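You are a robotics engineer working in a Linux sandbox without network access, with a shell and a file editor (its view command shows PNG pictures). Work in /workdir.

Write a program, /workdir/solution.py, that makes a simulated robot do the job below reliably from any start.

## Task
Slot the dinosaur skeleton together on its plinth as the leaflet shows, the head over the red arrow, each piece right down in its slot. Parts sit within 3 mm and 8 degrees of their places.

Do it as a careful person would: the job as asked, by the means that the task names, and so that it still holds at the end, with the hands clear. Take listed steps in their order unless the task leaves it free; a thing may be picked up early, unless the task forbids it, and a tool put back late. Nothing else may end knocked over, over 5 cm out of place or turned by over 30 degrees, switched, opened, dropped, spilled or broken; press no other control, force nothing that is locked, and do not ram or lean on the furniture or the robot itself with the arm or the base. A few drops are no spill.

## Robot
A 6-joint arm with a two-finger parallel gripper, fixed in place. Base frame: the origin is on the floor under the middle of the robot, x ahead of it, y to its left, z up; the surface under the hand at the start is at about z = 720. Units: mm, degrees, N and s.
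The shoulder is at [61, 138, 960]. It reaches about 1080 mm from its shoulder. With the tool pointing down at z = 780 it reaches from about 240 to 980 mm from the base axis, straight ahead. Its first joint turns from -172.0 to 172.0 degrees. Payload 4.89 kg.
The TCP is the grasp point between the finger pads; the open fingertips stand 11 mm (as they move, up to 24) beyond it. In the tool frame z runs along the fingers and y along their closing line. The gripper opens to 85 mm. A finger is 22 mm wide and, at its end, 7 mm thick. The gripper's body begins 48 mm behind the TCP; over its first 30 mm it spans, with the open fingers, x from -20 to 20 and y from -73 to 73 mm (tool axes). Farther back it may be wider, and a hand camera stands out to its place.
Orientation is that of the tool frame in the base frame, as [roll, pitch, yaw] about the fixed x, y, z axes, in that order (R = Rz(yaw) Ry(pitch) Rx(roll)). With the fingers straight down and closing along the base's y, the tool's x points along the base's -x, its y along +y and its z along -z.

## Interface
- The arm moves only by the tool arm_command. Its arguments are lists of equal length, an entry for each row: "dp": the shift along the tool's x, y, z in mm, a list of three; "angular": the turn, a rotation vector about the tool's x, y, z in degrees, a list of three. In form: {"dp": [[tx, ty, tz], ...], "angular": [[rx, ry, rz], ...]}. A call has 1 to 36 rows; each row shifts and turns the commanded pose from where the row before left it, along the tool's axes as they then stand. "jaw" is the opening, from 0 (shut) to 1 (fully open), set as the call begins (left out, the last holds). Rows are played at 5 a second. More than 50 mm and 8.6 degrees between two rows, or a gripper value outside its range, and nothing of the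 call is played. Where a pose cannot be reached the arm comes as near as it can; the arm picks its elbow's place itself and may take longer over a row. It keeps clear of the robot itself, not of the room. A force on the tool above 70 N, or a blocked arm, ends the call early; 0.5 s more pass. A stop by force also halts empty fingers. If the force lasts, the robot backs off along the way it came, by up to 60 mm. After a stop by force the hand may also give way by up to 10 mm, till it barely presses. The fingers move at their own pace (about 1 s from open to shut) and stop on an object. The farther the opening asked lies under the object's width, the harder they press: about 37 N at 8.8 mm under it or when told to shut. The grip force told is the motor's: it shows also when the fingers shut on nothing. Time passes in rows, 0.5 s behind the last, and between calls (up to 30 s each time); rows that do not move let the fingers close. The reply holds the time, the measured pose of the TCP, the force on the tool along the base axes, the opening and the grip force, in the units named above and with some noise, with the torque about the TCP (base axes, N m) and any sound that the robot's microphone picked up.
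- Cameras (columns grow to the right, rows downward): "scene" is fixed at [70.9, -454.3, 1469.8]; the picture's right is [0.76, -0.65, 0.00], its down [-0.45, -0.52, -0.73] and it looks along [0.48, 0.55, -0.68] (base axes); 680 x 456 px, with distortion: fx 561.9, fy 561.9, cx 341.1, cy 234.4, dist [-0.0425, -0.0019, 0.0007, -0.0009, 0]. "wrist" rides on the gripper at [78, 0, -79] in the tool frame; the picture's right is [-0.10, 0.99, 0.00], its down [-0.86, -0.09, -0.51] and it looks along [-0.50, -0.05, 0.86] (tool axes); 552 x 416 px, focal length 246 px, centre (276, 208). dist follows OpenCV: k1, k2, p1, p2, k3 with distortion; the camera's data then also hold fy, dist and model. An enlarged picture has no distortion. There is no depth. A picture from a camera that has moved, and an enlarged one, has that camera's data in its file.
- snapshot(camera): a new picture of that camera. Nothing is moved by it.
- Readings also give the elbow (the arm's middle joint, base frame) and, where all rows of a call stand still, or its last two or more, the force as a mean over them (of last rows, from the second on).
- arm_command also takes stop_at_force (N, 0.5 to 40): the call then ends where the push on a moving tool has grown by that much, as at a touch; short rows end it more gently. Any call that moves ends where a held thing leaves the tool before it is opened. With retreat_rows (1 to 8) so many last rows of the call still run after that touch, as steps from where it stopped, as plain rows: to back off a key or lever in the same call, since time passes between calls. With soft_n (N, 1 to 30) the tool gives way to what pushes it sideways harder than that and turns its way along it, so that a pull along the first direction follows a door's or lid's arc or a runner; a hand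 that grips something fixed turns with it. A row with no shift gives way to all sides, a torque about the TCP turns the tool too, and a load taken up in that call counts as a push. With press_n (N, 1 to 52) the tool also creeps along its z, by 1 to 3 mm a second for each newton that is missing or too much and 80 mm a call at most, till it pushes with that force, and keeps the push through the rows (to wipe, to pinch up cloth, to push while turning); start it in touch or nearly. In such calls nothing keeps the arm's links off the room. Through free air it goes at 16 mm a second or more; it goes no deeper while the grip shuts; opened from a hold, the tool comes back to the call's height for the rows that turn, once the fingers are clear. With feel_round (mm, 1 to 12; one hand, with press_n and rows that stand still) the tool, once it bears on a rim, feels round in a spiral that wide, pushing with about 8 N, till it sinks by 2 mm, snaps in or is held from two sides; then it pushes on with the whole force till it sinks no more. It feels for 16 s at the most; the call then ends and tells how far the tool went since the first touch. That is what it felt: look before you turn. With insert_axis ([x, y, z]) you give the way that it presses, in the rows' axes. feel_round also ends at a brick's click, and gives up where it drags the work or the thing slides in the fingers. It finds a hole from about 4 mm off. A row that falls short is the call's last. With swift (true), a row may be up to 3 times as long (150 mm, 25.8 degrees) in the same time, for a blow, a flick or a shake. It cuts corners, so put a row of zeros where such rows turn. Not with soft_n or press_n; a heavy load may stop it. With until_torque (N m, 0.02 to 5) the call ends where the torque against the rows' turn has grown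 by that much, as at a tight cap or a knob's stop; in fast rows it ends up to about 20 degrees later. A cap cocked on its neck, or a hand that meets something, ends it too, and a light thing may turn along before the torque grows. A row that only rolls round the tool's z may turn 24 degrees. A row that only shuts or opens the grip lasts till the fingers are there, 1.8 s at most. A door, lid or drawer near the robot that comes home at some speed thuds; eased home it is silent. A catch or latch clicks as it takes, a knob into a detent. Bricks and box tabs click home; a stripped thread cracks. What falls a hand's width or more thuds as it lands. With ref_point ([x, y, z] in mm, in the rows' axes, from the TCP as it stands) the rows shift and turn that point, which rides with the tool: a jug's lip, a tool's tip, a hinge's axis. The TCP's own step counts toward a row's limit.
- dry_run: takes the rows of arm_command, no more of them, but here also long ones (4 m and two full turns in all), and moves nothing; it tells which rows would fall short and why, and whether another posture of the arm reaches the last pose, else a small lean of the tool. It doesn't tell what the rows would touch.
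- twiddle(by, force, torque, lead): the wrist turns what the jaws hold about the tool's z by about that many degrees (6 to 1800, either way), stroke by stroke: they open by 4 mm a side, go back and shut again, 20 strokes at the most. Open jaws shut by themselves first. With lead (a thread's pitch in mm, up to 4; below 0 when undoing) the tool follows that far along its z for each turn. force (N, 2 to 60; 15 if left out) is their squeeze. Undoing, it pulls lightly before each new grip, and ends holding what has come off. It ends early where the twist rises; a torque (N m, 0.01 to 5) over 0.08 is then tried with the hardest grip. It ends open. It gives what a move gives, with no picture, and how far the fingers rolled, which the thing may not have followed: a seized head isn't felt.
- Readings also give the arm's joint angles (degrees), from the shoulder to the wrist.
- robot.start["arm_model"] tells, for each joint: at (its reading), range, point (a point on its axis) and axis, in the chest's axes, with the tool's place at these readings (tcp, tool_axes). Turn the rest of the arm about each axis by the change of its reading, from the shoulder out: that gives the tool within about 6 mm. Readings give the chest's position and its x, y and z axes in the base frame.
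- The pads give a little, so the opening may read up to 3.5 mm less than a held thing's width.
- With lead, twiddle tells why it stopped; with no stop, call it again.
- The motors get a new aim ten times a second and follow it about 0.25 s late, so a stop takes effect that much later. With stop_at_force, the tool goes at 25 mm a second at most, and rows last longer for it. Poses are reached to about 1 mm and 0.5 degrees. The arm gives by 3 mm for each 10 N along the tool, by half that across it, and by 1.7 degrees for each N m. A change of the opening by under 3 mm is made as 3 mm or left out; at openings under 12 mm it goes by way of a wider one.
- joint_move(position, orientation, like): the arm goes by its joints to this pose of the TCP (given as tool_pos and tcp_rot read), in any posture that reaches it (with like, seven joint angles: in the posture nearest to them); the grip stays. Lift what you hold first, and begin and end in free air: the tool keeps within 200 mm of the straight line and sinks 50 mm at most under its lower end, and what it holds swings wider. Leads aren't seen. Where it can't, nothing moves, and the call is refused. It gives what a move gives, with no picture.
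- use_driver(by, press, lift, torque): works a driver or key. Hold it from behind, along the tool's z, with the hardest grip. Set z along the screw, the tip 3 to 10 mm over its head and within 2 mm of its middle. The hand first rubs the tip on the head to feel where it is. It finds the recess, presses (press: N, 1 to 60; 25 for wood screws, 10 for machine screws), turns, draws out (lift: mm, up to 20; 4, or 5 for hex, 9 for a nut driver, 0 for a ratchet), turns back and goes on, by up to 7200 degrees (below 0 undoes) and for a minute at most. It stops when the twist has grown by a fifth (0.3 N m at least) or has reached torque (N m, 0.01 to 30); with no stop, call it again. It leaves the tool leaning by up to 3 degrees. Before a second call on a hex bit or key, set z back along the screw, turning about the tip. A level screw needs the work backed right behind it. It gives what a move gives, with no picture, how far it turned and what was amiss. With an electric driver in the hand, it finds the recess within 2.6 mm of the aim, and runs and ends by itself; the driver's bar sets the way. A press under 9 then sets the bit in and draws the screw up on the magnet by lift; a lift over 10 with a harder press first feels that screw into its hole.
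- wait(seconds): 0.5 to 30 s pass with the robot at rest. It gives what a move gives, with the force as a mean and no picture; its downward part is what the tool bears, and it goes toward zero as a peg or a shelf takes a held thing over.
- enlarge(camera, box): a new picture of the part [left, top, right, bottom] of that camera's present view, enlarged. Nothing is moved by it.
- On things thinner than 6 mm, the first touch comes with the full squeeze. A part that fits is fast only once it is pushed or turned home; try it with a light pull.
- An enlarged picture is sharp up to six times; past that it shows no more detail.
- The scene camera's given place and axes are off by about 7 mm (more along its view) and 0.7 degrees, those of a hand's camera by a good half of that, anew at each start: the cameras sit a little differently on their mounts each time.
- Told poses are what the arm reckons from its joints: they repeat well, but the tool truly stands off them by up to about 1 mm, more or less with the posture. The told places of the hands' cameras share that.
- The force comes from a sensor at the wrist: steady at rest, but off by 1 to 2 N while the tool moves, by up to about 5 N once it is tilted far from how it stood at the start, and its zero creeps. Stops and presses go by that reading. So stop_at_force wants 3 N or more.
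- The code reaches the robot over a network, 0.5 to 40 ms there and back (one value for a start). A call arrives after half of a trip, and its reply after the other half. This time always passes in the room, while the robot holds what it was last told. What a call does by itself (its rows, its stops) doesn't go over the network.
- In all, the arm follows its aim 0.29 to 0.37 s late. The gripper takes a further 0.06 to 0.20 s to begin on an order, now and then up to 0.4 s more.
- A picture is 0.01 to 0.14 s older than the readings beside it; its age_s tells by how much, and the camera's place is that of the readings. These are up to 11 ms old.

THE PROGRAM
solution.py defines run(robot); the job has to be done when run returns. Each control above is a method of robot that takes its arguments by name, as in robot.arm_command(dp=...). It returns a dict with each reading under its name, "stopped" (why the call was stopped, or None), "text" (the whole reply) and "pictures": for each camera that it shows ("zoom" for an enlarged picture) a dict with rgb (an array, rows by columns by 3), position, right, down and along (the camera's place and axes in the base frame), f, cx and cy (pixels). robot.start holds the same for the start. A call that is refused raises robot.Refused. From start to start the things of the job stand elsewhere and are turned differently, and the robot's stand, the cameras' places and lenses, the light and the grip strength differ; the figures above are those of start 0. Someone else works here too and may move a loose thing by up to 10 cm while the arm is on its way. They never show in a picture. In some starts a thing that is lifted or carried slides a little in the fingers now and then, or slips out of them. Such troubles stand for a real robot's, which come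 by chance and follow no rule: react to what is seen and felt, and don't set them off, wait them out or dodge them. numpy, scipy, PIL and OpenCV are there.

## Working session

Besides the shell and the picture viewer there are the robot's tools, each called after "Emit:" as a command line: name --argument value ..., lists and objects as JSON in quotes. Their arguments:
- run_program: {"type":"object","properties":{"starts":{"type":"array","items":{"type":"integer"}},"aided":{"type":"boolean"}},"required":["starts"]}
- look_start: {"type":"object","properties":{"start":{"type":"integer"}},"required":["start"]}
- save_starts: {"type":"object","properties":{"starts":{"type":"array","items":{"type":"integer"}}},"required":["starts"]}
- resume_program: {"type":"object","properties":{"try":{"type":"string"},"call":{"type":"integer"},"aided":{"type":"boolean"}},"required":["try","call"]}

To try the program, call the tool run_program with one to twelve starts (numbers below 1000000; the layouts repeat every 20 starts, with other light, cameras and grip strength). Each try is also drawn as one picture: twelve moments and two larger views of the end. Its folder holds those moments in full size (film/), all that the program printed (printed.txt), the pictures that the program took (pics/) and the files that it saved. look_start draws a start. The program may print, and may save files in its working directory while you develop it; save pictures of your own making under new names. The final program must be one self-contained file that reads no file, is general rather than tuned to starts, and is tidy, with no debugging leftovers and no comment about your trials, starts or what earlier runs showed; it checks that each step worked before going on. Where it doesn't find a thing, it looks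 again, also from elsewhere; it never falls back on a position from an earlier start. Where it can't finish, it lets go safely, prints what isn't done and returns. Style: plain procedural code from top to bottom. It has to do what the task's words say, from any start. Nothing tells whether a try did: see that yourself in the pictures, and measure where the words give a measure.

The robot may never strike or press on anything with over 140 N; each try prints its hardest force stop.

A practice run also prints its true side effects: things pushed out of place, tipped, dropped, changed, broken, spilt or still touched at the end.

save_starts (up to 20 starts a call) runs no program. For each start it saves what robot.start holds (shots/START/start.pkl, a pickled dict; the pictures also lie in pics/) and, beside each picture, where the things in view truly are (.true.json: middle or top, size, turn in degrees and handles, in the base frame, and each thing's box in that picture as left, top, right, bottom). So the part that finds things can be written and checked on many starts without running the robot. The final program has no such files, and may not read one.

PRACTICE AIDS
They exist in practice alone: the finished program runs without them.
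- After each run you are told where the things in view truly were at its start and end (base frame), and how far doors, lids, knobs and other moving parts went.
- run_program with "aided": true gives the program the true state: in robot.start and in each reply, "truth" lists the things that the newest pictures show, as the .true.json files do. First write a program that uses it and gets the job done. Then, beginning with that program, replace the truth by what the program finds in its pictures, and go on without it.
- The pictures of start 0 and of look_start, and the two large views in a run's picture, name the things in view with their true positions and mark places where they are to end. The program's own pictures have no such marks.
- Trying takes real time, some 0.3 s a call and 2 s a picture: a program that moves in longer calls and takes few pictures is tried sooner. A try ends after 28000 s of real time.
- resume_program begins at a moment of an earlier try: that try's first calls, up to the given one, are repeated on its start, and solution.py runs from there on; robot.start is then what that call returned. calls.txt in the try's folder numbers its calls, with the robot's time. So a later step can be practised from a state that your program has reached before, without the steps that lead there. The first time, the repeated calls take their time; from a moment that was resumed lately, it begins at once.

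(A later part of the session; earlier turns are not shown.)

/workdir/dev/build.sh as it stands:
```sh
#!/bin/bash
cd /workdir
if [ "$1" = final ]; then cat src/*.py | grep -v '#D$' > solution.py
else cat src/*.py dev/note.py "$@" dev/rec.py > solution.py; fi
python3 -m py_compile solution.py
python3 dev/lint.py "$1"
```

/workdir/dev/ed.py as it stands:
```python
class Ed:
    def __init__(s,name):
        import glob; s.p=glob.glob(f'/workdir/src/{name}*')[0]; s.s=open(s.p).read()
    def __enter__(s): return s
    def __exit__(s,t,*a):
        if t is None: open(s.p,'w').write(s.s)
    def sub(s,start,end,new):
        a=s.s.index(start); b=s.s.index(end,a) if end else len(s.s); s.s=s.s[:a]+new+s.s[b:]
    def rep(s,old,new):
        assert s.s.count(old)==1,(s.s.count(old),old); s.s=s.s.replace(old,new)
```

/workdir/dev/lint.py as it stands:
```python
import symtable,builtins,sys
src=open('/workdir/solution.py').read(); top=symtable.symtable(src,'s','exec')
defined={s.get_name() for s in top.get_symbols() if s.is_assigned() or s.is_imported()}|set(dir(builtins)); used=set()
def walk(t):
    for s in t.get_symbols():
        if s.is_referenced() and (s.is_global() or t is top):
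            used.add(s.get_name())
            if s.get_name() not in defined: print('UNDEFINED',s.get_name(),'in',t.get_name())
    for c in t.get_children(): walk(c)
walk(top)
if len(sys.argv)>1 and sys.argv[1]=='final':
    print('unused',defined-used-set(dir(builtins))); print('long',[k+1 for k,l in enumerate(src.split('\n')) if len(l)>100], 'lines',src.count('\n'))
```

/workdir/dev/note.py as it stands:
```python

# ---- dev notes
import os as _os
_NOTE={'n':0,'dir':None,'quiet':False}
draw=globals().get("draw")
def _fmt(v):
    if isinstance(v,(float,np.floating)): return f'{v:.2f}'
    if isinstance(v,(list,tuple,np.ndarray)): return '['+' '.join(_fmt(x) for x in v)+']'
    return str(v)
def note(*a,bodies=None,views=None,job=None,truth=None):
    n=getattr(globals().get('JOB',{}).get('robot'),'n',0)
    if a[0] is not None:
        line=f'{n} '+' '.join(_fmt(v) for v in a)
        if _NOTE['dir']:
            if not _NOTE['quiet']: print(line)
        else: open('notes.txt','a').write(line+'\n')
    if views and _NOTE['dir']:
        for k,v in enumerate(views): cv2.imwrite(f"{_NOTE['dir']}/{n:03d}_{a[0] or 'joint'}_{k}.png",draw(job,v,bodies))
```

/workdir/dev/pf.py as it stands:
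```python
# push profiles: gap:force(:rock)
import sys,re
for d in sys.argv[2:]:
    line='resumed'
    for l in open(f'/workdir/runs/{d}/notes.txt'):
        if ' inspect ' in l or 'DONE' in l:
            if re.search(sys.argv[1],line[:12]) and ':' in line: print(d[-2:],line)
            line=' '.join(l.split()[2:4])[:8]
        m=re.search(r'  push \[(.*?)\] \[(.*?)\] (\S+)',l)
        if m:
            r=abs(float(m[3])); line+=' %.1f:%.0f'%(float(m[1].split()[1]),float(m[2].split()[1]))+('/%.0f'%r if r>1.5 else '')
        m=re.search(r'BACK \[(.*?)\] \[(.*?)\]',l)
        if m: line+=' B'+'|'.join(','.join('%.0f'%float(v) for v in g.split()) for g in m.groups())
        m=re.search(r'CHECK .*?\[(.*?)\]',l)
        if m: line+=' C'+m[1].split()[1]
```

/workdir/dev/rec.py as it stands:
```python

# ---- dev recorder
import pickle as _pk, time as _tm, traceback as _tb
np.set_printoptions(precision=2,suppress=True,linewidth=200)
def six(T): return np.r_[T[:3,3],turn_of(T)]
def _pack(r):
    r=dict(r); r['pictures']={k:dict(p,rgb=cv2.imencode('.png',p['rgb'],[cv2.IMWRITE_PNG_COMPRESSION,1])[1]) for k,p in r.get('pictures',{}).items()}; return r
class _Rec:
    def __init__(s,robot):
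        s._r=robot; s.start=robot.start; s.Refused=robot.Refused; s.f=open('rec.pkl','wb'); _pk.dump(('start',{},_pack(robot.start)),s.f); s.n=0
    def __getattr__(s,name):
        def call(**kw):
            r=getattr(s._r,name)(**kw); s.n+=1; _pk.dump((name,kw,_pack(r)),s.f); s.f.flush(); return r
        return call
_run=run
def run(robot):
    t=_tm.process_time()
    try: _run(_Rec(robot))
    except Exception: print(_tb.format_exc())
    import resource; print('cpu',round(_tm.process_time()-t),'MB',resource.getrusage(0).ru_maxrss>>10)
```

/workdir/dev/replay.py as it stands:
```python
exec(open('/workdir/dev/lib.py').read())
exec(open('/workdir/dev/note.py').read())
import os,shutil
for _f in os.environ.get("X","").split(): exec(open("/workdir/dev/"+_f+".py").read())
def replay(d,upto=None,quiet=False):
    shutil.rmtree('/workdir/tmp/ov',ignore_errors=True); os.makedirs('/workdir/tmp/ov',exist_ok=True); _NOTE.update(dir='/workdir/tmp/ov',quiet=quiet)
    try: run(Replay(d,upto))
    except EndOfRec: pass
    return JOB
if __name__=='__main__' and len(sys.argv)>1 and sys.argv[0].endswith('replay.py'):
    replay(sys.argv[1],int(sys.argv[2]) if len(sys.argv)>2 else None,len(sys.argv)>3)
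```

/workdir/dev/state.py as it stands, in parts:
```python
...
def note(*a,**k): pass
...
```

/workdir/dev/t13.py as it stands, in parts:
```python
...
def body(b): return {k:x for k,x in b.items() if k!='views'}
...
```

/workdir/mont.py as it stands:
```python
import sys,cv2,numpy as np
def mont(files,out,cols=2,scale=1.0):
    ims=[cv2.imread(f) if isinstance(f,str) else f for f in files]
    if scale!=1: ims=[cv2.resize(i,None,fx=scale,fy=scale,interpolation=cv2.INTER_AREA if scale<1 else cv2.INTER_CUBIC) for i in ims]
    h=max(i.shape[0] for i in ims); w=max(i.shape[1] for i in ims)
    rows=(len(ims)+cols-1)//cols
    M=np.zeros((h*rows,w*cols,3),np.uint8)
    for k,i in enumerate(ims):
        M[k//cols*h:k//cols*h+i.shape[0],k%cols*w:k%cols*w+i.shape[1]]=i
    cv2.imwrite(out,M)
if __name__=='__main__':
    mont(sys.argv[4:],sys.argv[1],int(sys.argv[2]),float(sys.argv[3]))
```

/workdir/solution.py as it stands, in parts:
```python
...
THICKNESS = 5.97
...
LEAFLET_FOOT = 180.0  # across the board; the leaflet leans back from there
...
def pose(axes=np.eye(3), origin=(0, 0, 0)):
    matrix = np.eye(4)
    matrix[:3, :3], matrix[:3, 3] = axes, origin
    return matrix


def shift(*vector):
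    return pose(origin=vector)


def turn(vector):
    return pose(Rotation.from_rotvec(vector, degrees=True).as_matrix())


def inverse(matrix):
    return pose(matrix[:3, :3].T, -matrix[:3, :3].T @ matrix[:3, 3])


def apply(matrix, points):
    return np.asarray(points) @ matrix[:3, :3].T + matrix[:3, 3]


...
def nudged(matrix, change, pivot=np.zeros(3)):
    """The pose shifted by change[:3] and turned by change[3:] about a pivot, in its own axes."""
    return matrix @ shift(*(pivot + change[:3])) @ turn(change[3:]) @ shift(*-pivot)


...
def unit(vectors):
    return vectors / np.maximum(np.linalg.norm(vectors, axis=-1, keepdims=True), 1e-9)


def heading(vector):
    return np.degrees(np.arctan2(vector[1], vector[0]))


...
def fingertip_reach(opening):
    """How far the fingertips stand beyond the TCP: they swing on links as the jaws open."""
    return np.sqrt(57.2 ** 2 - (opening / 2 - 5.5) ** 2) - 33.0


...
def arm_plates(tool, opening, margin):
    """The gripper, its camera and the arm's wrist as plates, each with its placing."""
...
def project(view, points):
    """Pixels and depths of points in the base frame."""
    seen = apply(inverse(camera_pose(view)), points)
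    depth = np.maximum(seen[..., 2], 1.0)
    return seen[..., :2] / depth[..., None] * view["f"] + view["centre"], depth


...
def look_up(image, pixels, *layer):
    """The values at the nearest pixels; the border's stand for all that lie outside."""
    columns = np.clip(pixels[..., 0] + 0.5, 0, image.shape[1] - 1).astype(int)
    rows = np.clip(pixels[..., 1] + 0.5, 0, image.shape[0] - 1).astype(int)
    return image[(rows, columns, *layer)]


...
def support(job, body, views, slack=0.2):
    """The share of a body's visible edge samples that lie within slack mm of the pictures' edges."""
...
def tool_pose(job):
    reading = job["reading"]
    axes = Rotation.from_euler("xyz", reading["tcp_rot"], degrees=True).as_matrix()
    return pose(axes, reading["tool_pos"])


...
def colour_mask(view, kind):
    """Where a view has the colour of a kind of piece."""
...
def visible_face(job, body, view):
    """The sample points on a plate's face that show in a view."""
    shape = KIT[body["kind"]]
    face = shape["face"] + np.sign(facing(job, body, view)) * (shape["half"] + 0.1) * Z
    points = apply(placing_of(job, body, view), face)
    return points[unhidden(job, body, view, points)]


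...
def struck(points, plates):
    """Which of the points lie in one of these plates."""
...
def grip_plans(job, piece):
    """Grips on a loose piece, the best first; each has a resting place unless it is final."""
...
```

```bash
cd /workdir && python3 - <<'E'
import sys; sys.path.insert(0,'dev')
from ed import Ed
with Ed('90') as e:
    e.rep('''        if not piece or misfits == 3:
            break
''','''        if not piece:
            break
''')
    e.rep('''            misfits += 1
''','''            misfits += 1
        if misfits == 3:
            break
''')
    e.sub('''    right_way = axes[1, 1]''','''

def handle''','''    square = axes[2, 2] if piece["kind"] == "backbone" else abs(axes[2, 2])
    return axes[1, 1] > 0.9 and square > 0.97 and gap < mouth and abs(aside) < 9 and abs(astray) < 4
''')
with Ed('20') as e:
    e.rep('''TANGENTS = np.array([way / np.linalg.norm(way) for way in np.array([*np.ndindex(3, 3, 3)])[:13] - 1])''',
'''TANGENTS = np.array([way / np.linalg.norm(way)
                     for way in np.array([*np.ndindex(3, 3, 3)])[:13] - 1])''')
with Ed('30') as e:
    e.rep("The share of a body's visible edge samples that lie within slack mm of the pictures' edges.","The share of a body's visible edges that lie within slack mm of the pictures' edges.")
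with Ed('60') as e:
    e.rep('''    hits = [look_up(colour_mask(view, body["kind"]), project(view, visible_face(job, body, view))[0])
            for view in views]
    return np.mean([False, *np.concatenate(hits)])''','''    hits = [False]
    for view in views:
        pixels = project(view, visible_face(job, body, view))[0]
        hits.extend(look_up(colour_mask(view, body["kind"]), pixels))
    return np.mean(hits)''')
    e.rep("Discounts guesses off the board, and those seen edge-on, which would fit any straight edge.","Discounts guesses off the board, and those seen edge-on, which fit any straight edge.")
    e.rep('''    openness = abs((unit(np.minimum((-80, 0, 300) - places, (20, 0, 300)) * (1, 0, 1)) * normals).sum(1))
''','''    to_camera = unit(np.minimum((-80, 0, 300) - places, (20, 0, 300)) * (1, 0, 1))
    openness = abs((to_camera * normals).sum(1))
''')
    e.rep("Fits a loose piece to its close views, also rolled in its plane if need be; gives its merit.","Fits a loose piece to its close views, rolled in its plane if need be; gives its merit.")
with Ed('70') as e:
    e.rep('''    leaflet = [(LEAFLET_FOOT + z / 2, y, z) for y in range(-340, 341, 12) for z in range(30, 270, 12)]''',
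'''    leaflet = [(LEAFLET_FOOT + z / 2, y, z)
               for y in range(-340, 341, 12) for z in range(30, 270, 12)]''')
    e.rep('''    return pose(np.c_[np.cross(up, normal), up, normal], apply(held, pivot) * (1, 0, 1)) @ shift(*-pivot)''',
'''    axes = np.c_[np.cross(up, normal), up, normal]
    return pose(axes, apply(held, pivot) * (1, 0, 1)) @ shift(*-pivot)''')
    e.sub('''        tips = nudged(tips, np.array([0, 0, 0, np.copysign''','''    return grips''','''        righting = np.array([0, 0, 0, np.copysign(askew, tips[2, 1]), 0, 0])
        tips = nudged(tips, righting, -depth / 2 * Z)
        cost = (abs(lean) / 10 if final else 8) + 4 * (opening < 22) + askew / 5
        if depth < 60 and askew < 37:
            grips.append({"held": shift(0, 0, fingertip_reach(THICKNESS)) @ inverse(tips) @ place,
                          "final": final, "width": THICKNESS, "approach": depth + 10,
                          "opening": opening + depth * np.sin(np.radians(askew)),
                          "askew": askew, "cost": cost})
''')
    e.rep('''    normal, (closing, toward) = np.copysign(1, place[2, 2]) * Z, apply(turn(angle * Z), (way * X, Y))
''','''    normal = np.copysign(1, place[2, 2]) * Z
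    closing, toward = apply(turn(angle * Z), (way * X, Y))
''')
    e.rep('''    tips = (x, y, 0) - np.clip(lean / 3.5, -11, 11) * cosine * toward + (11 * abs(sine) - 2.3) * normal
    tips = pose(np.c_[np.cross(closing, fingers), closing, fingers], tips)''','''    back, rise = np.clip(lean / 3.5, -11, 11) * cosine, 11 * abs(sine) - 2.3
    tips = pose(np.c_[np.cross(closing, fingers), closing, fingers],
                (x, y, 0) - back * toward + rise * normal)''')
    e.rep("    A cross piece goes on a free spot. The backbone is too long for that: it is laid across the legs.","    A cross piece goes on a free spot. The backbone, too long for that, is laid across the legs.")
    e.rep("Routes that carry a held piece from start to end as low as the things about allow, best first.","Routes for a held piece from start to end, as low as the things about allow, best first.")
    e.rep('''    if (inverse(tool) @ tool_pose(job))[2, 3] > (swing - 4.5 if swing else 4 - 0.4 * grip["approach"]):''',
'''    least_depth = swing - 4.5 if swing else 4 - 0.4 * grip["approach"]
    if (inverse(tool) @ tool_pose(job))[2, 3] > least_depth:''')
    e.rep('''    tool = min(tools, key=lambda tool: sum(
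        struck(others, arm_plates(shift(*step) @ tool, 11, 2)).sum() for step in (0 * Z, way, 60 * Z)))
''','''    tool = min(tools, key=touches)
''')
    e.rep('''    way = min((apply(turn(angle * Z), 30 * X)''','''    def touches(tool):
        return sum(struck(others, arm_plates(shift(*step) @ tool, 11, 2)).sum()
                   for step in (0 * Z, way, 60 * Z))

    way = min((apply(turn(angle * Z), 30 * X)''')
    e.rep("    for _c, grip in grip_plans(job, piece):","    for _, grip in grip_plans(job, piece):")
    e.rep('note("plan", _c,','note("plan", _,')
with Ed('80') as e:
    e.rep('''    return support(job, body, views) > 0.55 or any(support(job, body, [view]) > 0.78 for view in views)''',
'''    """Whether a body shows at its pose: fairly in all the views, or clearly in one."""
    return (support(job, body, views) > 0.55
            or any(support(job, body, [view]) > 0.78 for view in views))''')
    e.rep("Follows the plinth, which stands loose, and seeks it if it has gone; False if it is not found.","Follows the loose plinth, and seeks it if it has gone; False if it is not found.")
    e.rep('''        plinth["pose"] = shift(*found["pose"][:2, 3], height) @ turn(heading(found["pose"][:3, 0]) * Z)
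''','''        (x, y), yaw = found["pose"][:2, 3], heading(found["pose"][:3, 0])
        plinth["pose"] = shift(x, y, height) @ turn(yaw * Z)
''')
    e.rep("The tool pose that holds a piece so far over its seat; a symmetric one may face either way.","The tool pose that holds a piece so far over its seat; a cross piece may face either way.")
    e.rep("Goes down to a grip on a placed piece and shuts the jaws; False if they do not hold it then.","Goes down to a grip on a placed piece and shuts the jaws; False if they do not hold it.")
E
dev/build.sh final; awk 'length>100 {print NR": "$0}' solution.py; python3 -m pyflakes solution.py; python3 -m pycodestyle --max-line-length=100 solution.py | head; dev/build.sh; cp -r src tmp/src_046
```

```text
unused {'run'}
long [] lines 2027
python3.13: No module named pyflakes
python3.13: No module named pycodestyle
```

Emit:
run_program --starts '[28,30,31,32,33,34]' --aided true

```text
start 28: the program ran to its end; ended at 1309 s after 734 calls; force stops 0; side effects: none; picture: runs/046_start28/film.png
truly, at the start (base frame, mm): hind leg piece middle [656.0, 242.0, 776.0], turned 86.0 degrees; foreleg piece middle [622.0, -231.0, 776.0], turned 86.0 degrees; backbone middle [808.0, 21.0, 755.0], turned 86.0 degrees; small rib middle [658.0, 275.0, 756.0], turned 86.0 degrees; medium rib middle [617.0, -298.0, 762.0], turned 86.0 degrees; large rib middle [651.0, 175.0, 768.0], turned 86.0 degrees; large rib middle [613.0, -364.0, 768.0], turned 86.0 degrees; medium rib middle [663.0, 342.0, 762.0], turned 86.0 degrees; small rib middle [625.0, -198.0, 756.0], turned 86.0 degrees; tail bone middle [653.0, 208.0, 742.0], turned -93.0 degrees; tail bone middle [660.0, 309.0, 742.0], turned 86.0 degrees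; tail bone middle [615.0, -331.0, 742.0], turned 86.0 degrees; neck frill middle [754.0, -315.0, 757.0], turned 86.0 degrees; horn piece middle [618.0, -264.0, 749.0], turned 86.0 degrees
truly, at the end (base frame, mm): hind leg piece middle [693.0, 60.0, 779.0], turned 85.0 degrees; foreleg piece middle [681.0, -97.0, 779.0], turned 86.0 degrees; backbone middle [688.0, -13.0, 823.0], turned -94.0 degrees; small rib middle [691.0, 36.0, 833.0], turned 85.0 degrees; medium rib middle [685.0, -51.0, 830.0], turned 86.0 degrees; large rib middle [688.0, -6.0, 827.0], turned 85.0 degrees; large rib middle [686.0, -30.0, 827.0], turned 86.0 degrees; medium rib middle [690.0, 14.0, 831.0], turned 85.0 degrees; small rib middle [683.0, -72.0, 831.0], turned 85.0 degrees; tail bone middle [696.0, 88.0, 834.0], turned -95.0 degrees; tail bone middle [697.0, 113.0, 825.0], turned 85.0 degrees; tail bone middle [699.0, 139.0, 818.0], turned 86.0 degrees; neck frill middle [678.0, -130.0, 848.0], turned 85.0 degrees; horn piece middle [677.0, -157.0, 841.0], turned 85.0 degrees; dinosaur plinth middle [687.0, -18.0, 729.0], turned -94.0 degrees; black work board middle [682.0, -14.0, 723.0], turned -94.0 degrees
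cpu 334 MB 329

start 30: the program ran to its end; ended at 1495 s after 613 calls; force stops 0; side effects: none; picture: runs/046_start30/film.png
truly, at the start (base frame, mm): hind leg piece middle [732.0, -110.0, 780.0], turned -129.0 degrees; foreleg piece middle [481.0, -416.0, 780.0], turned 51.0 degrees; backbone middle [770.0, -320.0, 759.0], turned 51.0 degrees; small rib middle [794.0, -34.0, 760.0], turned 51.0 degrees; medium rib middle [440.0, -466.0, 766.0], turned 51.0 degrees; large rib middle [773.0, -59.0, 771.0], turned -129.0 degrees; large rib middle [399.0, -516.0, 771.0], turned 51.0 degrees; medium rib middle [835.0, 16.0, 766.0], turned 51.0 degrees; small rib middle [502.0, -390.0, 760.0], turned 51.0 degrees; tail bone middle [753.0, -85.0, 746.0], turned 51.0 degrees; tail bone middle [815.0, -9.0, 746.0], turned 51.0 degrees; tail bone middle [420.0, -491.0, 746.0], turned 51.0 degrees; neck frill middle [539.0, -556.0, 761.0], turned 51.0 degrees; horn piece middle [460.0, -440.0, 753.0], turned 51.0 degrees; dinosaur plinth middle [654.0, -280.0, 734.0], turned -129.0 degrees; black work board middle [650.0, -277.0, 728.0], turned -129.0 degrees
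truly, at the end (base frame, mm): hind leg piece middle [693.0, -233.0, 782.0], turned -129.0 degrees; foreleg piece middle [597.0, -351.0, 782.0], turned 51.0 degrees; backbone middle [648.0, -289.0, 825.0], turned -129.0 degrees; small rib middle [794.0, -34.0, 760.0], turned 51.0 degrees; medium rib middle [440.0, -466.0, 766.0], turned 51.0 degrees; large rib middle [651.0, -284.0, 829.0], turned -130.0 degrees; large rib middle [638.0, -300.0, 829.0], turned 51.0 degrees; medium rib middle [665.0, -268.0, 832.0], turned 51.0 degrees; small rib middle [502.0, -390.0, 760.0], turned 51.0 degrees; tail bone middle [753.0, -85.0, 746.0], turned 51.0 degrees; tail bone middle [815.0, -9.0, 746.0], turned 51.0 degrees; tail bone middle [420.0, -491.0, 746.0], turned 51.0 degrees; neck frill middle [539.0, -556.0, 761.0], turned 51.0 degrees; horn piece middle [460.0, -440.0, 753.0], turned 51.0 degrees; leaflet middle [887.0, -501.0, 848.0], turned -139.0 degrees; dinosaur plinth middle [645.0, -292.0, 734.0], turned -129.0 degrees
Not slotted in: medium rib, small rib, small rib, tail bone, tail bone, tail bone, frill, horns
cpu 978 MB 340

start 31: the program ran to its end; ended at 1086 s after 664 calls; force stops 0; side effects: none; picture: runs/046_start31/film.png
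truly, at the start (base frame, mm): hind leg piece middle [551.0, 291.0, 791.0], turned 90.0 degrees; foreleg piece middle [554.0, -165.0, 791.0], turned 90.0 degrees; backbone middle [715.0, 80.0, 768.0], turned 82.0 degrees; small rib middle [551.0, 323.0, 772.0], turned 90.0 degrees; medium rib middle [555.0, -229.0, 778.0], turned 90.0 degrees; large rib middle [551.0, 227.0, 783.0], turned 90.0 degrees; large rib middle [555.0, -293.0, 783.0], turned 90.0 degrees; medium rib middle [550.0, 387.0, 778.0], turned 90.0 degrees; small rib middle [554.0, -133.0, 772.0], turned 90.0 degrees; tail bone middle [551.0, 259.0, 758.0], turned 90.0 degrees; tail bone middle [550.0, 355.0, 758.0], turned 90.0 degrees; tail bone middle [555.0, -261.0, 758.0], turned -90.0 degrees; neck frill middle [687.0, -236.0, 773.0], turned 90.0 degrees; horn piece middle [553.0, -197.0, 765.0], turned 90.0 degrees; dinosaur plinth middle [600.0, 47.0, 745.0], turned -90.0 degrees; black work board middle [595.0, 47.0, 740.0], turned -90.0 degrees
truly, at the end (base frame, mm): hind leg piece middle [600.0, 123.0, 794.0], turned 90.0 degrees; foreleg piece middle [601.0, -28.0, 794.0], turned 90.0 degrees; backbone middle [601.0, 52.0, 836.0], turned -90.0 degrees; small rib middle [601.0, -4.0, 844.0], turned 90.0 degrees; medium rib middle [601.0, 16.0, 843.0], turned 90.0 degrees; large rib middle [601.0, 59.0, 840.0], turned 90.0 degrees; large rib middle [601.0, 37.0, 840.0], turned 90.0 degrees; medium rib middle [601.0, 79.0, 844.0], turned 90.0 degrees; small rib middle [601.0, 100.0, 846.0], turned 90.0 degrees; tail bone middle [600.0, 174.0, 839.0], turned 90.0 degrees; tail bone middle [600.0, 199.0, 831.0], turned 90.0 degrees; tail bone middle [601.0, 150.0, 845.0], turned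 -90.0 degrees; neck frill middle [602.0, -60.0, 860.0], turned 90.0 degrees; horn piece middle [602.0, -86.0, 853.0], turned 90.0 degrees; dinosaur plinth middle [601.0, 48.0, 745.0], turned -90.0 degrees; black work board middle [595.0, 47.0, 740.0], turned -90.0 degrees
cpu 214 MB 319

start 32: the program ran to its end; ended at 350 s after 193 calls; force stops 0; side effects: none; picture: runs/046_start32/film.png
truly, at the start (base frame, mm): hind leg piece middle [571.0, 168.0, 790.0], turned 87.0 degrees; foreleg piece middle [543.0, -298.0, 790.0], turned 87.0 degrees; backbone middle [724.0, -60.0, 766.0], turned 78.0 degrees; small rib middle [573.0, 201.0, 771.0], turned 87.0 degrees; medium rib middle [539.0, -364.0, 776.0], turned 87.0 degrees; large rib middle [567.0, 102.0, 782.0], turned -93.0 degrees; large rib middle [535.0, -430.0, 782.0], turned 87.0 degrees; medium rib middle [577.0, 266.0, 776.0], turned 87.0 degrees; small rib middle [545.0, -265.0, 771.0], turned 87.0 degrees; tail bone middle [569.0, 135.0, 757.0], turned -95.0 degrees; tail bone middle [575.0, 233.0, 757.0], turned 87.0 degrees; tail bone middle [537.0, -397.0, 757.0], turned 87.0 degrees; neck frill middle [674.0, -380.0, 772.0], turned 87.0 degrees; horn piece middle [540.0, -331.0, 763.0], turned 87.0 degrees; dinosaur plinth middle [604.0, -85.0, 744.0], turned -93.0 degrees; black work board middle [600.0, -84.0, 738.0], turned -93.0 degrees
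truly, at the end (base frame, mm): hind leg piece middle [609.0, -7.0, 793.0], turned 87.0 degrees; foreleg piece middle [600.0, -161.0, 793.0], turned 86.0 degrees; backbone middle [724.0, -60.0, 766.0], turned 78.0 degrees; small rib middle [573.0, 201.0, 771.0], turned 87.0 degrees; medium rib middle [539.0, -364.0, 776.0], turned 87.0 degrees; large rib middle [567.0, 102.0, 782.0], turned -93.0 degrees; large rib middle [535.0, -430.0, 782.0], turned 87.0 degrees; medium rib middle [577.0, 266.0, 776.0], turned 87.0 degrees; small rib middle [545.0, -265.0, 771.0], turned 87.0 degrees; tail bone middle [569.0, 135.0, 757.0], turned -95.0 degrees; tail bone middle [575.0, 233.0, 757.0], turned 87.0 degrees; tail bone middle [537.0, -397.0, 757.0], turned 87.0 degrees; neck frill middle [674.0, -380.0, 772.0], turned 87.0 degrees; horn piece middle [540.0, -331.0, 763.0], turned 87.0 degrees; leaflet middle [897.0, -110.0, 858.0], turned -99.0 degrees; dinosaur plinth middle [604.0, -84.0, 744.0], turned -93.0 degrees
Not slotted in: backbone, large rib, large rib, medium rib, medium rib, small rib, small rib, tail bone, tail bone, tail bone, frill, horns
cpu 269 MB 339

start 33: the program ran to its end; ended at 1374 s after 784 calls; force stops 0; side effects: none; picture: runs/046_start33/film.png
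truly, at the start (base frame, mm): hind leg piece middle [567.0, 379.0, 791.0], turned 96.0 degrees; foreleg piece middle [619.0, -90.0, 791.0], turned 96.0 degrees; backbone middle [755.0, 190.0, 770.0], turned 96.0 degrees; small rib middle [563.0, 412.0, 772.0], turned 96.0 degrees; medium rib middle [626.0, -157.0, 777.0], turned 96.0 degrees; large rib middle [574.0, 313.0, 783.0], turned 96.0 degrees; large rib middle [612.0, -243.0, 780.0], turned 85.0 degrees; medium rib middle [556.0, 479.0, 777.0], turned 96.0 degrees; small rib middle [615.0, -57.0, 772.0], turned 96.0 degrees; tail bone middle [571.0, 346.0, 757.0], turned 96.0 degrees; tail bone middle [560.0, 446.0, 757.0], turned 96.0 degrees; tail bone middle [630.0, -190.0, 757.0], turned 96.0 degrees; neck frill middle [763.0, -150.0, 773.0], turned -84.0 degrees; horn piece middle [621.0, -124.0, 764.0], turned 96.0 degrees
truly, at the end (base frame, mm): hind leg piece middle [543.0, 170.0, 794.0], turned 121.0 degrees; foreleg piece middle [622.0, 35.0, 794.0], turned 120.0 degrees; backbone middle [580.0, 107.0, 838.0], turned -60.0 degrees; small rib middle [610.0, 56.0, 846.0], turned 121.0 degrees; medium rib middle [599.0, 75.0, 845.0], turned 121.0 degrees; large rib middle [577.0, 112.0, 842.0], turned 120.0 degrees; large rib middle [588.0, 93.0, 842.0], turned 121.0 degrees; medium rib middle [566.0, 132.0, 846.0], turned 120.0 degrees; small rib middle [556.0, 150.0, 848.0], turned 121.0 degrees; tail bone middle [529.0, 194.0, 847.0], turned 121.0 degrees; tail bone middle [503.0, 238.0, 832.0], turned 121.0 degrees; tail bone middle [516.0, 216.0, 842.0], turned 120.0 degrees; neck frill middle [640.0, 7.0, 863.0], turned -60.0 degrees; horn piece middle [654.0, -17.0, 856.0], turned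 120.0 degrees; dinosaur plinth middle [583.0, 103.0, 744.0], turned -60.0 degrees; black work board middle [639.0, 133.0, 738.0], turned -84.0 degrees
cpu 412 MB 328

start 34: the program ran to its end; ended at 1736 s after 976 calls; force stops 0; side effects: none; picture: runs/046_start34/film.png
truly, at the start (base frame, mm): hind leg piece middle [560.0, 199.0, 778.0], turned 83.0 degrees; foreleg piece middle [505.0, -253.0, 778.0], turned 83.0 degrees; backbone middle [695.0, -20.0, 754.0], turned 90.0 degrees; small rib middle [563.0, 231.0, 759.0], turned 83.0 degrees; medium rib middle [498.0, -317.0, 764.0], turned 83.0 degrees; large rib middle [552.0, 135.0, 770.0], turned 83.0 degrees; large rib middle [490.0, -380.0, 770.0], turned 83.0 degrees; medium rib middle [571.0, 294.0, 764.0], turned 83.0 degrees; small rib middle [509.0, -221.0, 759.0], turned 83.0 degrees; tail bone middle [556.0, 167.0, 745.0], turned 83.0 degrees; tail bone middle [564.0, 263.0, 745.0], turned 83.0 degrees; tail bone middle [494.0, -349.0, 745.0], turned 83.0 degrees; neck frill middle [628.0, -340.0, 760.0], turned 82.0 degrees; horn piece middle [500.0, -285.0, 752.0], turned 83.0 degrees
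truly, at the end (base frame, mm): hind leg piece middle [585.0, 24.0, 780.0], turned 83.0 degrees; foreleg piece middle [567.0, -126.0, 780.0], turned 83.0 degrees; backbone middle [577.0, -47.0, 823.0], turned -97.0 degrees; small rib middle [570.0, -103.0, 831.0], turned 83.0 degrees; medium rib middle [572.0, -82.0, 829.0], turned 83.0 degrees; large rib middle [578.0, -40.0, 827.0], turned 83.0 degrees; large rib middle [575.0, -62.0, 826.0], turned 84.0 degrees; medium rib middle [580.0, -20.0, 830.0], turned 82.0 degrees; small rib middle [583.0, 0.0, 832.0], turned 83.0 degrees; tail bone middle [589.0, 50.0, 833.0], turned 84.0 degrees; tail bone middle [594.0, 99.0, 819.0], turned 83.0 degrees; tail bone middle [591.0, 74.0, 826.0], turned 82.0 degrees; neck frill middle [564.0, -158.0, 847.0], turned 83.0 degrees; horn piece middle [561.0, -184.0, 841.0], turned 83.0 degrees; dinosaur plinth middle [576.0, -51.0, 732.0], turned -97.0 degrees; black work board middle [573.0, -49.0, 727.0], turned -97.0 degrees
cpu 440 MB 335
```

```bash
cd /workdir; python3 dev/score.py 046 2>&1 | cut -c1-300; echo; grep -E "scale|stock|inspect|plan|seen|SHORT|lift" runs/046_start32/notes.txt | cut -c1-170 | tail -40; echo; grep -E "scale|stock|inspect|seen|SHORT|lift" runs/046_start30/notes.txt | cut -c1-170 | tail -50
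```

```text
046_start28 worst 2.2 la-10[-1.5 0.2 -0.1]4 ta-104[-0.4 1.6 1.4]1 | rock 0 2 8 0 1 | lifts 15 enters 14 regrips 7 reseats 7 inspects 16
046_start30 worst 236.4 me32[-62.7 0.4 -0.3]0 sm-53[218.5 -49.5 -75.2]0 sm53[113.7 -49.5 -74.0]0 ta-104[-125.8 -46.3 -88.7]0 ta-129[-100.9 -46.3 -81.4]0 ta-154[-76.1 -46.3 -73.4]0 | rock  | lifts 6 enters 7 regrips 1 reseats 1 inspects 26
046_start31 worst 2.1 ta-129[0.4 -1.0 1.8]2 ta-154[-0.2 -1.0 1.6]1 | rock 0 1 6 0 2 | lifts 15 enters 14 regrips 6 reseats 6 inspects 15
046_start32 worst 326.2 ba0[-25.5 118.6 -70.4]9 la-10[-173.5 -46.7 -58.7]0 la11[-194.6 -46.7 -58.4]0 me-32[314.9 -50.3 -68.5]0 me32[251.1 -50.3 -67.6]0 sm-53[-229.9 -45.9 -75.6]0 | rock  | lifts 2 enters 2 regrips 0 reseats 0 inspects 10
046_start33 worst 2.8 me-32[-1.4 -0.2 0.5]4 ta-129[-0.3 -1.5 2.4]1 ta-154[-0.5 -1.8 0.5]1 | rock 1 2 1 0 1 | lifts 19 enters 14 regrips 6 reseats 6 inspects 21
046_start34 worst 3.0 la-10[-1.1 0.6 1.0]4 ta-104[-0.4 0.6 1.8]2 ta-129[0.1 -0.3 2.0]3 ta-154[-0.7 -0.4 2.9]3 ho137[0.5 1.3 1.8]3 | rock 1 0 28 0 3 | lifts 15 enters 14 regrips 8 reseats 7 inspects 23

40 stock 14 [fo88 hi88 ba81 la85 la81 me78 me76 sm78 sm77 fr79 ho77 ta72 ta71 ta66]
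40 scale 1003.93 permille True [604.55 -84.43 743.96 0.06 -0.10 -93.53]
44 inspect foreleg 0.88 0.97 [-47.80 -217.26 3.08 89.85 -0.02 0.04]
44 plan 0.00 True 5.97 22.00 lean 0.00 0.07 yaw -3.52 -3.53 [-0.23 -77.24 151.72]
48 seen 0.95 0.59
52 lift 5.70 [-0.62 -76.95 150.17] 
73 inspect hind leg 0.88 0.99 [-48.91 249.70 3.04 -0.20 -127.25 -127.23]
73 plan 0.00 True 5.97 22.00 lean 0.00 0.24 yaw -3.58 -3.54 [-0.14 77.21 151.70]
77 seen 0.91 0.52
81 lift 5.70 [-0.32 77.26 151.87] 
106 inspect backbone 0.81 0.63 [118.47 36.57 29.12 73.29 62.85 62.78]
131 stock 12 [ba81 la84 la82 me80 me77 sm80 sm79 fr78 ho84 ta73 ta73 ta66]
139 inspect backbone 0.81 0.63 [118.70 36.32 28.74 73.27 62.81 62.81]
143 inspect backbone 0.68 0.33 [-3.41 0.24 113.53 74.37 -74.02 -66.17]
147 inspect backbone 0.57 0.30 [189.14 -19.62 17.64 -49.89 54.41 -84.15]
151 inspect backbone 0.56 0.30 [185.84 -48.56 19.25 -92.80 -78.34 55.80]
176 stock 12 [ba80 la85 la82 me78 me76 sm80 sm80 fr79 ho84 ta73 ta72 ta67]
184 inspect backbone 0.80 0.60 [118.46 36.37 29.23 73.19 62.77 62.82]
188 inspect backbone 0.68 0.33 [-3.43 0.61 113.85 74.52 -74.06 -66.15]
192 inspect backbone 0.56 0.20 [180.11 -47.87 15.63 74.36 -93.69 -61.39]

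368 inspect medium rib 0.68 0.49 [-36.17 -14.75 142.23 60.76 88.43 -118.56]
373 SHORT [out of reach, approached as far as the arm can: row 2 (row 2: joint 3 at its end (1 is at the shoulder); short by 30.0 mm and 0.0 degrees)]
374 SHORT [out of reach, approached as far as the arm can: row 1 (row 1: joint 3 at its end (1 is at the shoulder); short by 13.0 mm and 0.0 degrees)]
377 inspect medium rib 0.57 0.75 [169.59 -501.72 16.91 46.62 86.56 -91.92]
384 seen 0.25 1.71
391 SHORT [out of reach, approached as far as the arm can: row 5 (row 5: joint 3 at its end (1 is at the shoulder); short by 39.0 mm and 0.0 degrees)]
392 SHORT [out of reach, approached as far as the arm can: row 1 (row 1: joint 3 at its end (1 is at the shoulder); short by 8.0 mm and 0.0 degrees)]
393 inspect medium rib 0.57 0.76 [201.55 -506.18 45.60 -3.36 146.12 -101.38]
397 seen 0.57 0.46
406 SHORT [out of reach, approached as far as the arm can: row 6 (row 6: joint 3 at its end (1 is at the shoulder); short by 14.0 mm and 0.0 degrees)]
407 SHORT [out of reach, approached as far as the arm can: row 2 (row 2: joint 3 at its end (1 is at the shoulder); short by 5.0 mm and 0.0 degrees)]
409 SHORT [out of reach, approached as far as the arm can: row 1 (row 1: joint 3 at its end (1 is at the shoulder); short by 11.0 mm and 0.0 degrees)]
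410 SHORT [out of reach, approached as far as the arm can: row 1 (row 1: joint 3 at its end (1 is at the shoulder); short by 10.0 mm and 0.0 degrees)]
413 inspect medium rib 0.57 0.76 [194.26 -501.01 43.30 0.55 140.41 -108.85]
422 SHORT [out of reach, approached as far as the arm can: row 7 (row 7: joint 3 at its end (1 is at the shoulder); short by 6.0 mm and 0.0 degrees)]
423 SHORT [out of reach, approached as far as the arm can: row 1 (row 1: joint 3 at its end (1 is at the shoulder); short by 4.0 mm and 0.0 degrees)]
425 SHORT [out of reach, approached as far as the arm can: row 1 (row 1: joint 3 at its end (1 is at the shoulder); short by 10.0 mm and 0.0 degrees)]
426 SHORT [out of reach, approached as far as the arm can: row 1 (row 1: joint 3 at its end (1 is at the shoulder); short by 10.0 mm and 0.0 degrees)]
429 inspect medium rib 0.57 0.77 [167.91 -501.36 36.42 26.93 131.29 -98.07]
433 seen 0.50 1.04
441 SHORT [out of reach, approached as far as the arm can: row 1 (row 1: joint 3 at its end (1 is at the shoulder); short by 4.0 mm and 0.0 degrees)]
442 SHORT [out of reach, approached as far as the arm can: row 1 (row 1: joint 3 at its end (1 is at the shoulder); short by 9.0 mm and 0.0 degrees)]
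445 inspect medium rib 0.57 0.76 [157.56 -497.39 20.12 58.04 107.83 -78.06]
449 seen 0.63 0.82
460 SHORT [out of reach, approached as far as the arm can: row 2 (row 2: joint 3 at its end (1 is at the shoulder); short by 8.0 mm and 0.0 degrees)]
461 SHORT [out of reach, approached as far as the arm can: row 1 (row 1: joint 3 at its end (1 is at the shoulder); short by 9.0 mm and 0.0 degrees)]
464 inspect medium rib 0.57 0.73 [157.64 -507.71 17.81 49.84 100.18 -69.74]
489 stock 8 [sm72 sm71 fr62 ho65 ta66 ta56]
494 SHORT [out of reach, approached as far as the arm can: row 5 (row 5: joint 3 at its end (1 is at the shoulder); short by 6.0 mm and 0.0 degrees)]
495 SHORT [out of reach, approached as far as the arm can: row 1 (row 1: joint 3 at its end (1 is at the shoulder); short by 5.0 mm and 0.0 degrees)]
498 inspect medium rib 0.55 0.66 [109.02 -514.20 100.12 -44.05 63.22 -61.63]
502 inspect medium rib 0.56 0.41 [55.61 -376.35 130.05 -70.35 20.95 -132.92]
510 inspect medium rib 0.68 0.62 [-6.34 -26.03 68.70 89.89 4.44 -5.38]
515 SHORT [out of reach, approached as far as the arm can: row 2 (row 2: joint 3 at its end (1 is at the shoulder); short by 12.0 mm and 0.0 degrees)]
516 SHORT [out of reach, approached as far as the arm can: row 1 (row 1: joint 3 at its end (1 is at the shoulder); short by 11.0 mm and 0.0 degrees)]
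519 inspect medium rib 0.55 0.43 [81.68 247.08 27.32 -104.75 -79.52 59.54]
544 stock 8 [sm72 sm71 fr60 ho65 ta66]
549 SHORT [out of reach, approached as far as the arm can: row 2 (row 2: joint 3 at its end (1 is at the shoulder); short by 24.0 mm and 0.0 degrees)]
550 SHORT [out of reach, approached as far as the arm can: row 1 (row 1: joint 3 at its end (1 is at the shoulder); short by 13.0 mm and 0.0 degrees)]
553 inspect medium rib 0.57 0.63 [145.93 -500.64 -10.62 44.47 44.00 -76.18]
558 SHORT [out of reach, approached as far as the arm can: row 2 (row 2: joint 3 at its end (1 is at the shoulder); short by 26.0 mm and 0.0 degrees)]
559 SHORT [out of reach, approached as far as the arm can: row 1 (row 1: joint 3 at its end (1 is at the shoulder); short by 13.0 mm and 0.0 degrees)]
562 inspect medium rib 0.56 0.70 [166.02 -481.03 27.45 21.25 84.27 -124.86]
566 inspect medium rib 0.68 0.46 [-17.76 -44.66 89.82 82.68 9.12 -24.16]
570 inspect medium rib 0.57 0.49 [88.43 -117.43 43.52 -59.11 36.34 -111.43]
595 stock 8 [sm70 sm60 fr62 ho67 ta64]
603 inspect medium rib 0.68 0.57 [4.94 -33.49 71.74 81.80 -5.02 4.99]
608 SHORT [out of reach, approached as far as the arm can: row 2 (row 2: joint 3 at its end (1 is at the shoulder); short by 12.0 mm and 0.0 degrees)]
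609 SHORT [out of reach, approached as far as the arm can: row 1 (row 1: joint 3 at its end (1 is at the shoulder); short by 11.0 mm and 0.0 degrees)]
612 inspect medium rib 0.57 0.45 [80.08 203.92 12.98 -46.30 -105.33 6.19]
```

```bash
cd /workdir && python3 dev/pf.py 'tail|frill|horn' 046_start28 046_start31 046_start33 046_start34
```

```text
28 tail bon 18.2:2 13.3:-0 8.7:-0 8.0:3 5.4:-1 3.7:-0 2.1:-0 0.2:0 B1,0,0|1,0,0 C0.98
28 tail bon 18.9:3 14.3:0 11.0:-0 9.2:-1 8.4:3/2 5.7:2/2 3.3:-0 1.2:-1 -0.0:-1/2 B2,0,0|2,0,0 B-0,-0,0|-0,0,-0 C-0.67
28 tail bon 17.8:3 16.0:1/2 14.3:1/2 12.1:-0 9.6:0/2 9.3:3/3 9.3:3/4 10.0:3/5 8.9:4/7 8.3:3/8 3.5:3/7 0.8:3/7 B2,13,0|2,1,0 B-2,-0,-0|-2,1,0 B-1,0,0|-1,1,-0 C1.09
28 frill 0. 17.9:3 12.0:0 8.0:0 7.1:0 5.5:-0 3.4:0 1.6:0 0.4:3 0.5:3 B-1,0,0|-1,0,0 C-0.55
28 horns 0. 18.8:3 14.4:-0 10.8:1 9.2:1 7.8:0 5.8:-0 3.6:1 1.8:-0 0.3:-0 0.0:-0 B-1,0,0|-1,2,0 B-0,0,0|-0,0,0 C0.16
31 tail bon 18.2:3 13.6:0 9.4:1 6.3:0 2.4:0 -0.3:3 B1,0,1|1,0,-0 C-0.28
31 tail bon 18.8:3 14.2:1 10.8:1 8.6:2 6.0:1 2.9:1 -0.6:0 B2,2,1|2,1,-0 B-1,0,0|-1,1,-0 B1,0,0|1,0,0 C0.75
31 tail bon 19.0:3 16.0:2 13.1:2 11.2:1/2 9.6:1/3 9.3:2/5 8.6:4/6 4.2:1/6 1.2:1/6 -0.2:5/6 B1,12,-0|2,0,0 B-2,0,0|-2,0,0 B-0,-0,-0|-0,0,0 C-0.20
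31 frill 0. 17.9:3 12.6:0 8.3:-0 5.0:0 2.0:0 0.1:0 B-0,0,0|-0,1,0 C-0.28
31 horns 0. 17.8:1 14.8:1 12.0:0 9.6:1 8.6:3/2 7.6:3/2 6.2:1 5.1:1 3.7:1 2.4:2 1.2:1 -0.5:0 B0,0,0|0,1,0 C0.52
33 tail bon 16.7:4 10.5:3 6.3:3 2.5:-0 -0.9:4 B1,-0,0|1,0,-0 C-0.36
33 tail bon 18.2:3 13.0:0 9.2:1 5.7:1 2.4:2/2 -0.1:2/2 B2,3,0|2,0,-0 B0,-0,-0|0,0,-0 C1.64
33 tail bon 19.2:2 15.9:0 13.2:-0 10.5:-0 8.0:0 6.3:1 4.5:-0 2.9:-0 1.0:-0 -0.1:1 B1,0,0|1,0,0 B1,-0,0|1,0,-0 B1,-0,-0|1,0,-0 C-0.28
33 frill 0. 17.8:3 12.7:0 7.9:0 4.7:-1 0.6:-0 -0.6:3 B1,-0,-0|1,0,0 C-0.26
33 horns 0. 19.9:5 13.3:1 9.0:2 5.8:1 2.9:1 -0.1:3 B0,0,-0|0,3,1 B0,0,-0|0,0,1 C0.48
34 tail bon 17.0:0 13.0:1 9.2:1 7.2:0 5.7:4 3.1:1 0.8:1 -1.5:1 B-1,1,0|-1,1,-0 C0.99
34 tail bon 16.3:0 13.0:0 9.9:-0 8.0:0 6.8:0 5.1:-0 2.6:0 1.1:-1 0.0:-0 B-1,0,-0|-1,0,0 C0.61
34 tail bon 17.7:1 16.7:3 15.0:0 13.8:-0 11.9:0 11.0:0 10.4:1 9.6:-0 8.5:-0 8.2:2 7.7:0/2 7.6:2/3 8.0:0/4 7.8:2/4 7.5:3/4 7.7:3/5 7.8:3/5 7.7:3/5 8.1:3/6 7.6:1/6 B1,13,0|2,1,0 B-2,0,-0|-2,0,0 B0,-0,0|0,-1,0 C9.62 10.9:1 10.9:2/3 10.6:5/6 10.0:4/8 8.9:5/10 2.5:4/9 1.6:9/10 1.5:6/15 3.9:5/20 3.8:4/24 5.6:4/28 2.5:12/28
34 frill 0. 18.2:5 12.9:1 9.8:1 8.8:1 6.6:1 4.9:1 3.4:1 1.4:1 -0.0:1 B0,0,0|0,1,0 C-0.17
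34 horns 0. 17.7:3 13.4:0 10.1:1 12.5:1/3 11.7:1/2 10.5:1/2 10.7:0/2 9.9:0/2 8.9:0 8.6:0 8.8:0/2 6.0:0 6.8:0 6.3:0 5.7:1 5.7:0 4.2:0 4.4:1 2.3:1 1.2:1 B1,-0,0|1,1,0 C1.46
```

```bash
cd /workdir && grep -E "scale|stock|inspect|seen|lift|joint|plinth" runs/046_start30/notes.txt | cut -c1-150 | head -50; time python3 dev/replay.py 046_start32 107 q; ls tmp/ov | tail -8; python3 mont.py tmp/m.png 2 1.4 tmp/ov/106_inspect_*.png
```

```text
40 stock 14 [fo79 hi81 la80 la62 me71 me56 sm72 fr62 ho61 ta60]
40 scale 990.47 permille True [654.26 -280.55 733.89 -0.00 -0.03 -129.24]
44 inspect foreleg 0.79 0.96 [-48.28 -214.05 2.85 -0.15 -127.20 -127.31]
48 seen 0.91 0.83
52 lift 5.60 [0.41 -76.95 150.32] 
54 plinth [0.98 0.95] [0.19 0.06 -0.07 -0.01]
56 joint foreleg [0.79 0.25] [-7.66 1.15 0.36 -0.17 -0.01 -1.82]
61 plinth [0.19 0.35] [1.58 3.64 0.40 1.98]
67 plinth [0.98 0.94] [0.02 -0.34 -0.17 -0.00]
69 joint foreleg [0.87 0.94] [-22.50 3.92 -0.01 0.05 0.17 -19.79]
89 inspect hind leg 0.81 0.99 [-47.41 181.94 2.91 -0.24 -127.12 -127.37]
93 seen 0.97 0.67
97 lift 5.60 [-0.81 61.12 150.52] 
99 plinth [0.97 0.95] [-0.33 0.36 0.10 0.02]
101 joint hind leg [0.88 0.97] [0.27 0.16 -0.03 0.04 0.13 -0.33]
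117 plinth [0.97 0.98] [-0.17 -0.14 -0.02 -0.03]
139 stock 12 [ba55 la81 la62 me68 me55 sm71 sm63 fr61 ho67 ta63]
143 inspect backbone 0.68 0.39 [-2.27 -17.01 113.31 74.16 -73.89 -66.22]
151 inspect backbone 0.55 0.67 [115.17 47.16 31.33 69.23 -69.49 -69.01]
154 plinth [0.97 0.98] [0.28 0.18 -0.02 0.01]
176 stock 12 [ba56 la81 la63 me67 sm71 sm63 fr62 ho65 ta64]
180 inspect backbone 0.68 0.44 [-2.69 -13.42 112.57 72.80 -74.28 -65.48]
188 inspect backbone 0.56 0.85 [115.27 47.08 30.95 69.30 69.34 69.22]
192 seen 0.97 3.01
197 lift 5.60 [1.85 -30.19 169.92] 
199 plinth [0.98 0.97] [-0.28 -0.24 0.32 0.00]
201 joint backbone [0.91 0.91] [0.07 0.40 0.15 -0.12 0.20 0.01]
201 joint foreleg [0.91 0.95] [-0.09 -0.05 0.13 -0.11 -0.01 0.02]
201 joint hind leg [0.94 0.94] [-0.04 -0.28 0.08 0.15 -0.01 -0.07]
221 plinth [0.80 0.89] [-0.12 0.37 -0.18 0.01]
235 plinth [0.96 0.97] [0.11 0.05 -0.02 0.03]
241 inspect large rib 0.81 0.98 [-47.22 246.74 2.90 90.09 -0.03 -0.15]
245 seen 0.97 1.83
249 lift 5.60 [0.86 -4.79 203.92] 
251 plinth [0.95 0.97] [-0.22 -0.23 -0.11 -0.01]
253 joint large rib [0.92 0.93] [0.08 -0.03 -0.12 -0.14 0.26 0.13]
253 joint backbone [0.89 0.89] [-0.03 -0.05 -0.06 -0.05 0.02 -0.04]
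273 inspect large rib 0.63 0.97 [-48.55 -344.20 3.00 89.94 0.11 -0.04]
277 seen 0.88 0.37
281 lift 5.60 [2.10 -24.96 202.32] 
283 plinth [0.95 0.97] [0.20 0.03 0.02 -0.01]
285 joint large rib [0.89 0.93] [-0.04 -0.11 0.37 -0.32 0.29 -0.05]
285 joint backbone [0.93 0.91] [0.45 -0.28 0.19 0.02 -0.01 -0.17]
306 inspect medium rib 0.67 0.98 [-47.28 344.07 3.35 -0.14 -127.12 -127.35]
310 seen 0.92 0.54
314 lift 5.60 [0.42 16.15 202.12] 
316 plinth [0.95 0.96] [0.01 0.37 0.17 0.01]
318 joint medium rib [0.88 0.93] [-0.10 -0.02 -0.18 0.19 0.48 -0.22]
318 joint backbone [0.86 0.94] [0.09 -0.21 -0.21 0.13 0.05 -0.02]
338 plinth [0.95 0.96] [0.03 -0.25 -0.28 -0.01]
085_joint_0.png
085_joint_1.png
098_CHECK_0.png
098_CHECK_1.png
106_inspect_0.png
106_inspect_1.png
106_inspect_2.png
106_inspect_3.png
real	1m9.306s
user	1m8.309s
sys	0m1.155s
```

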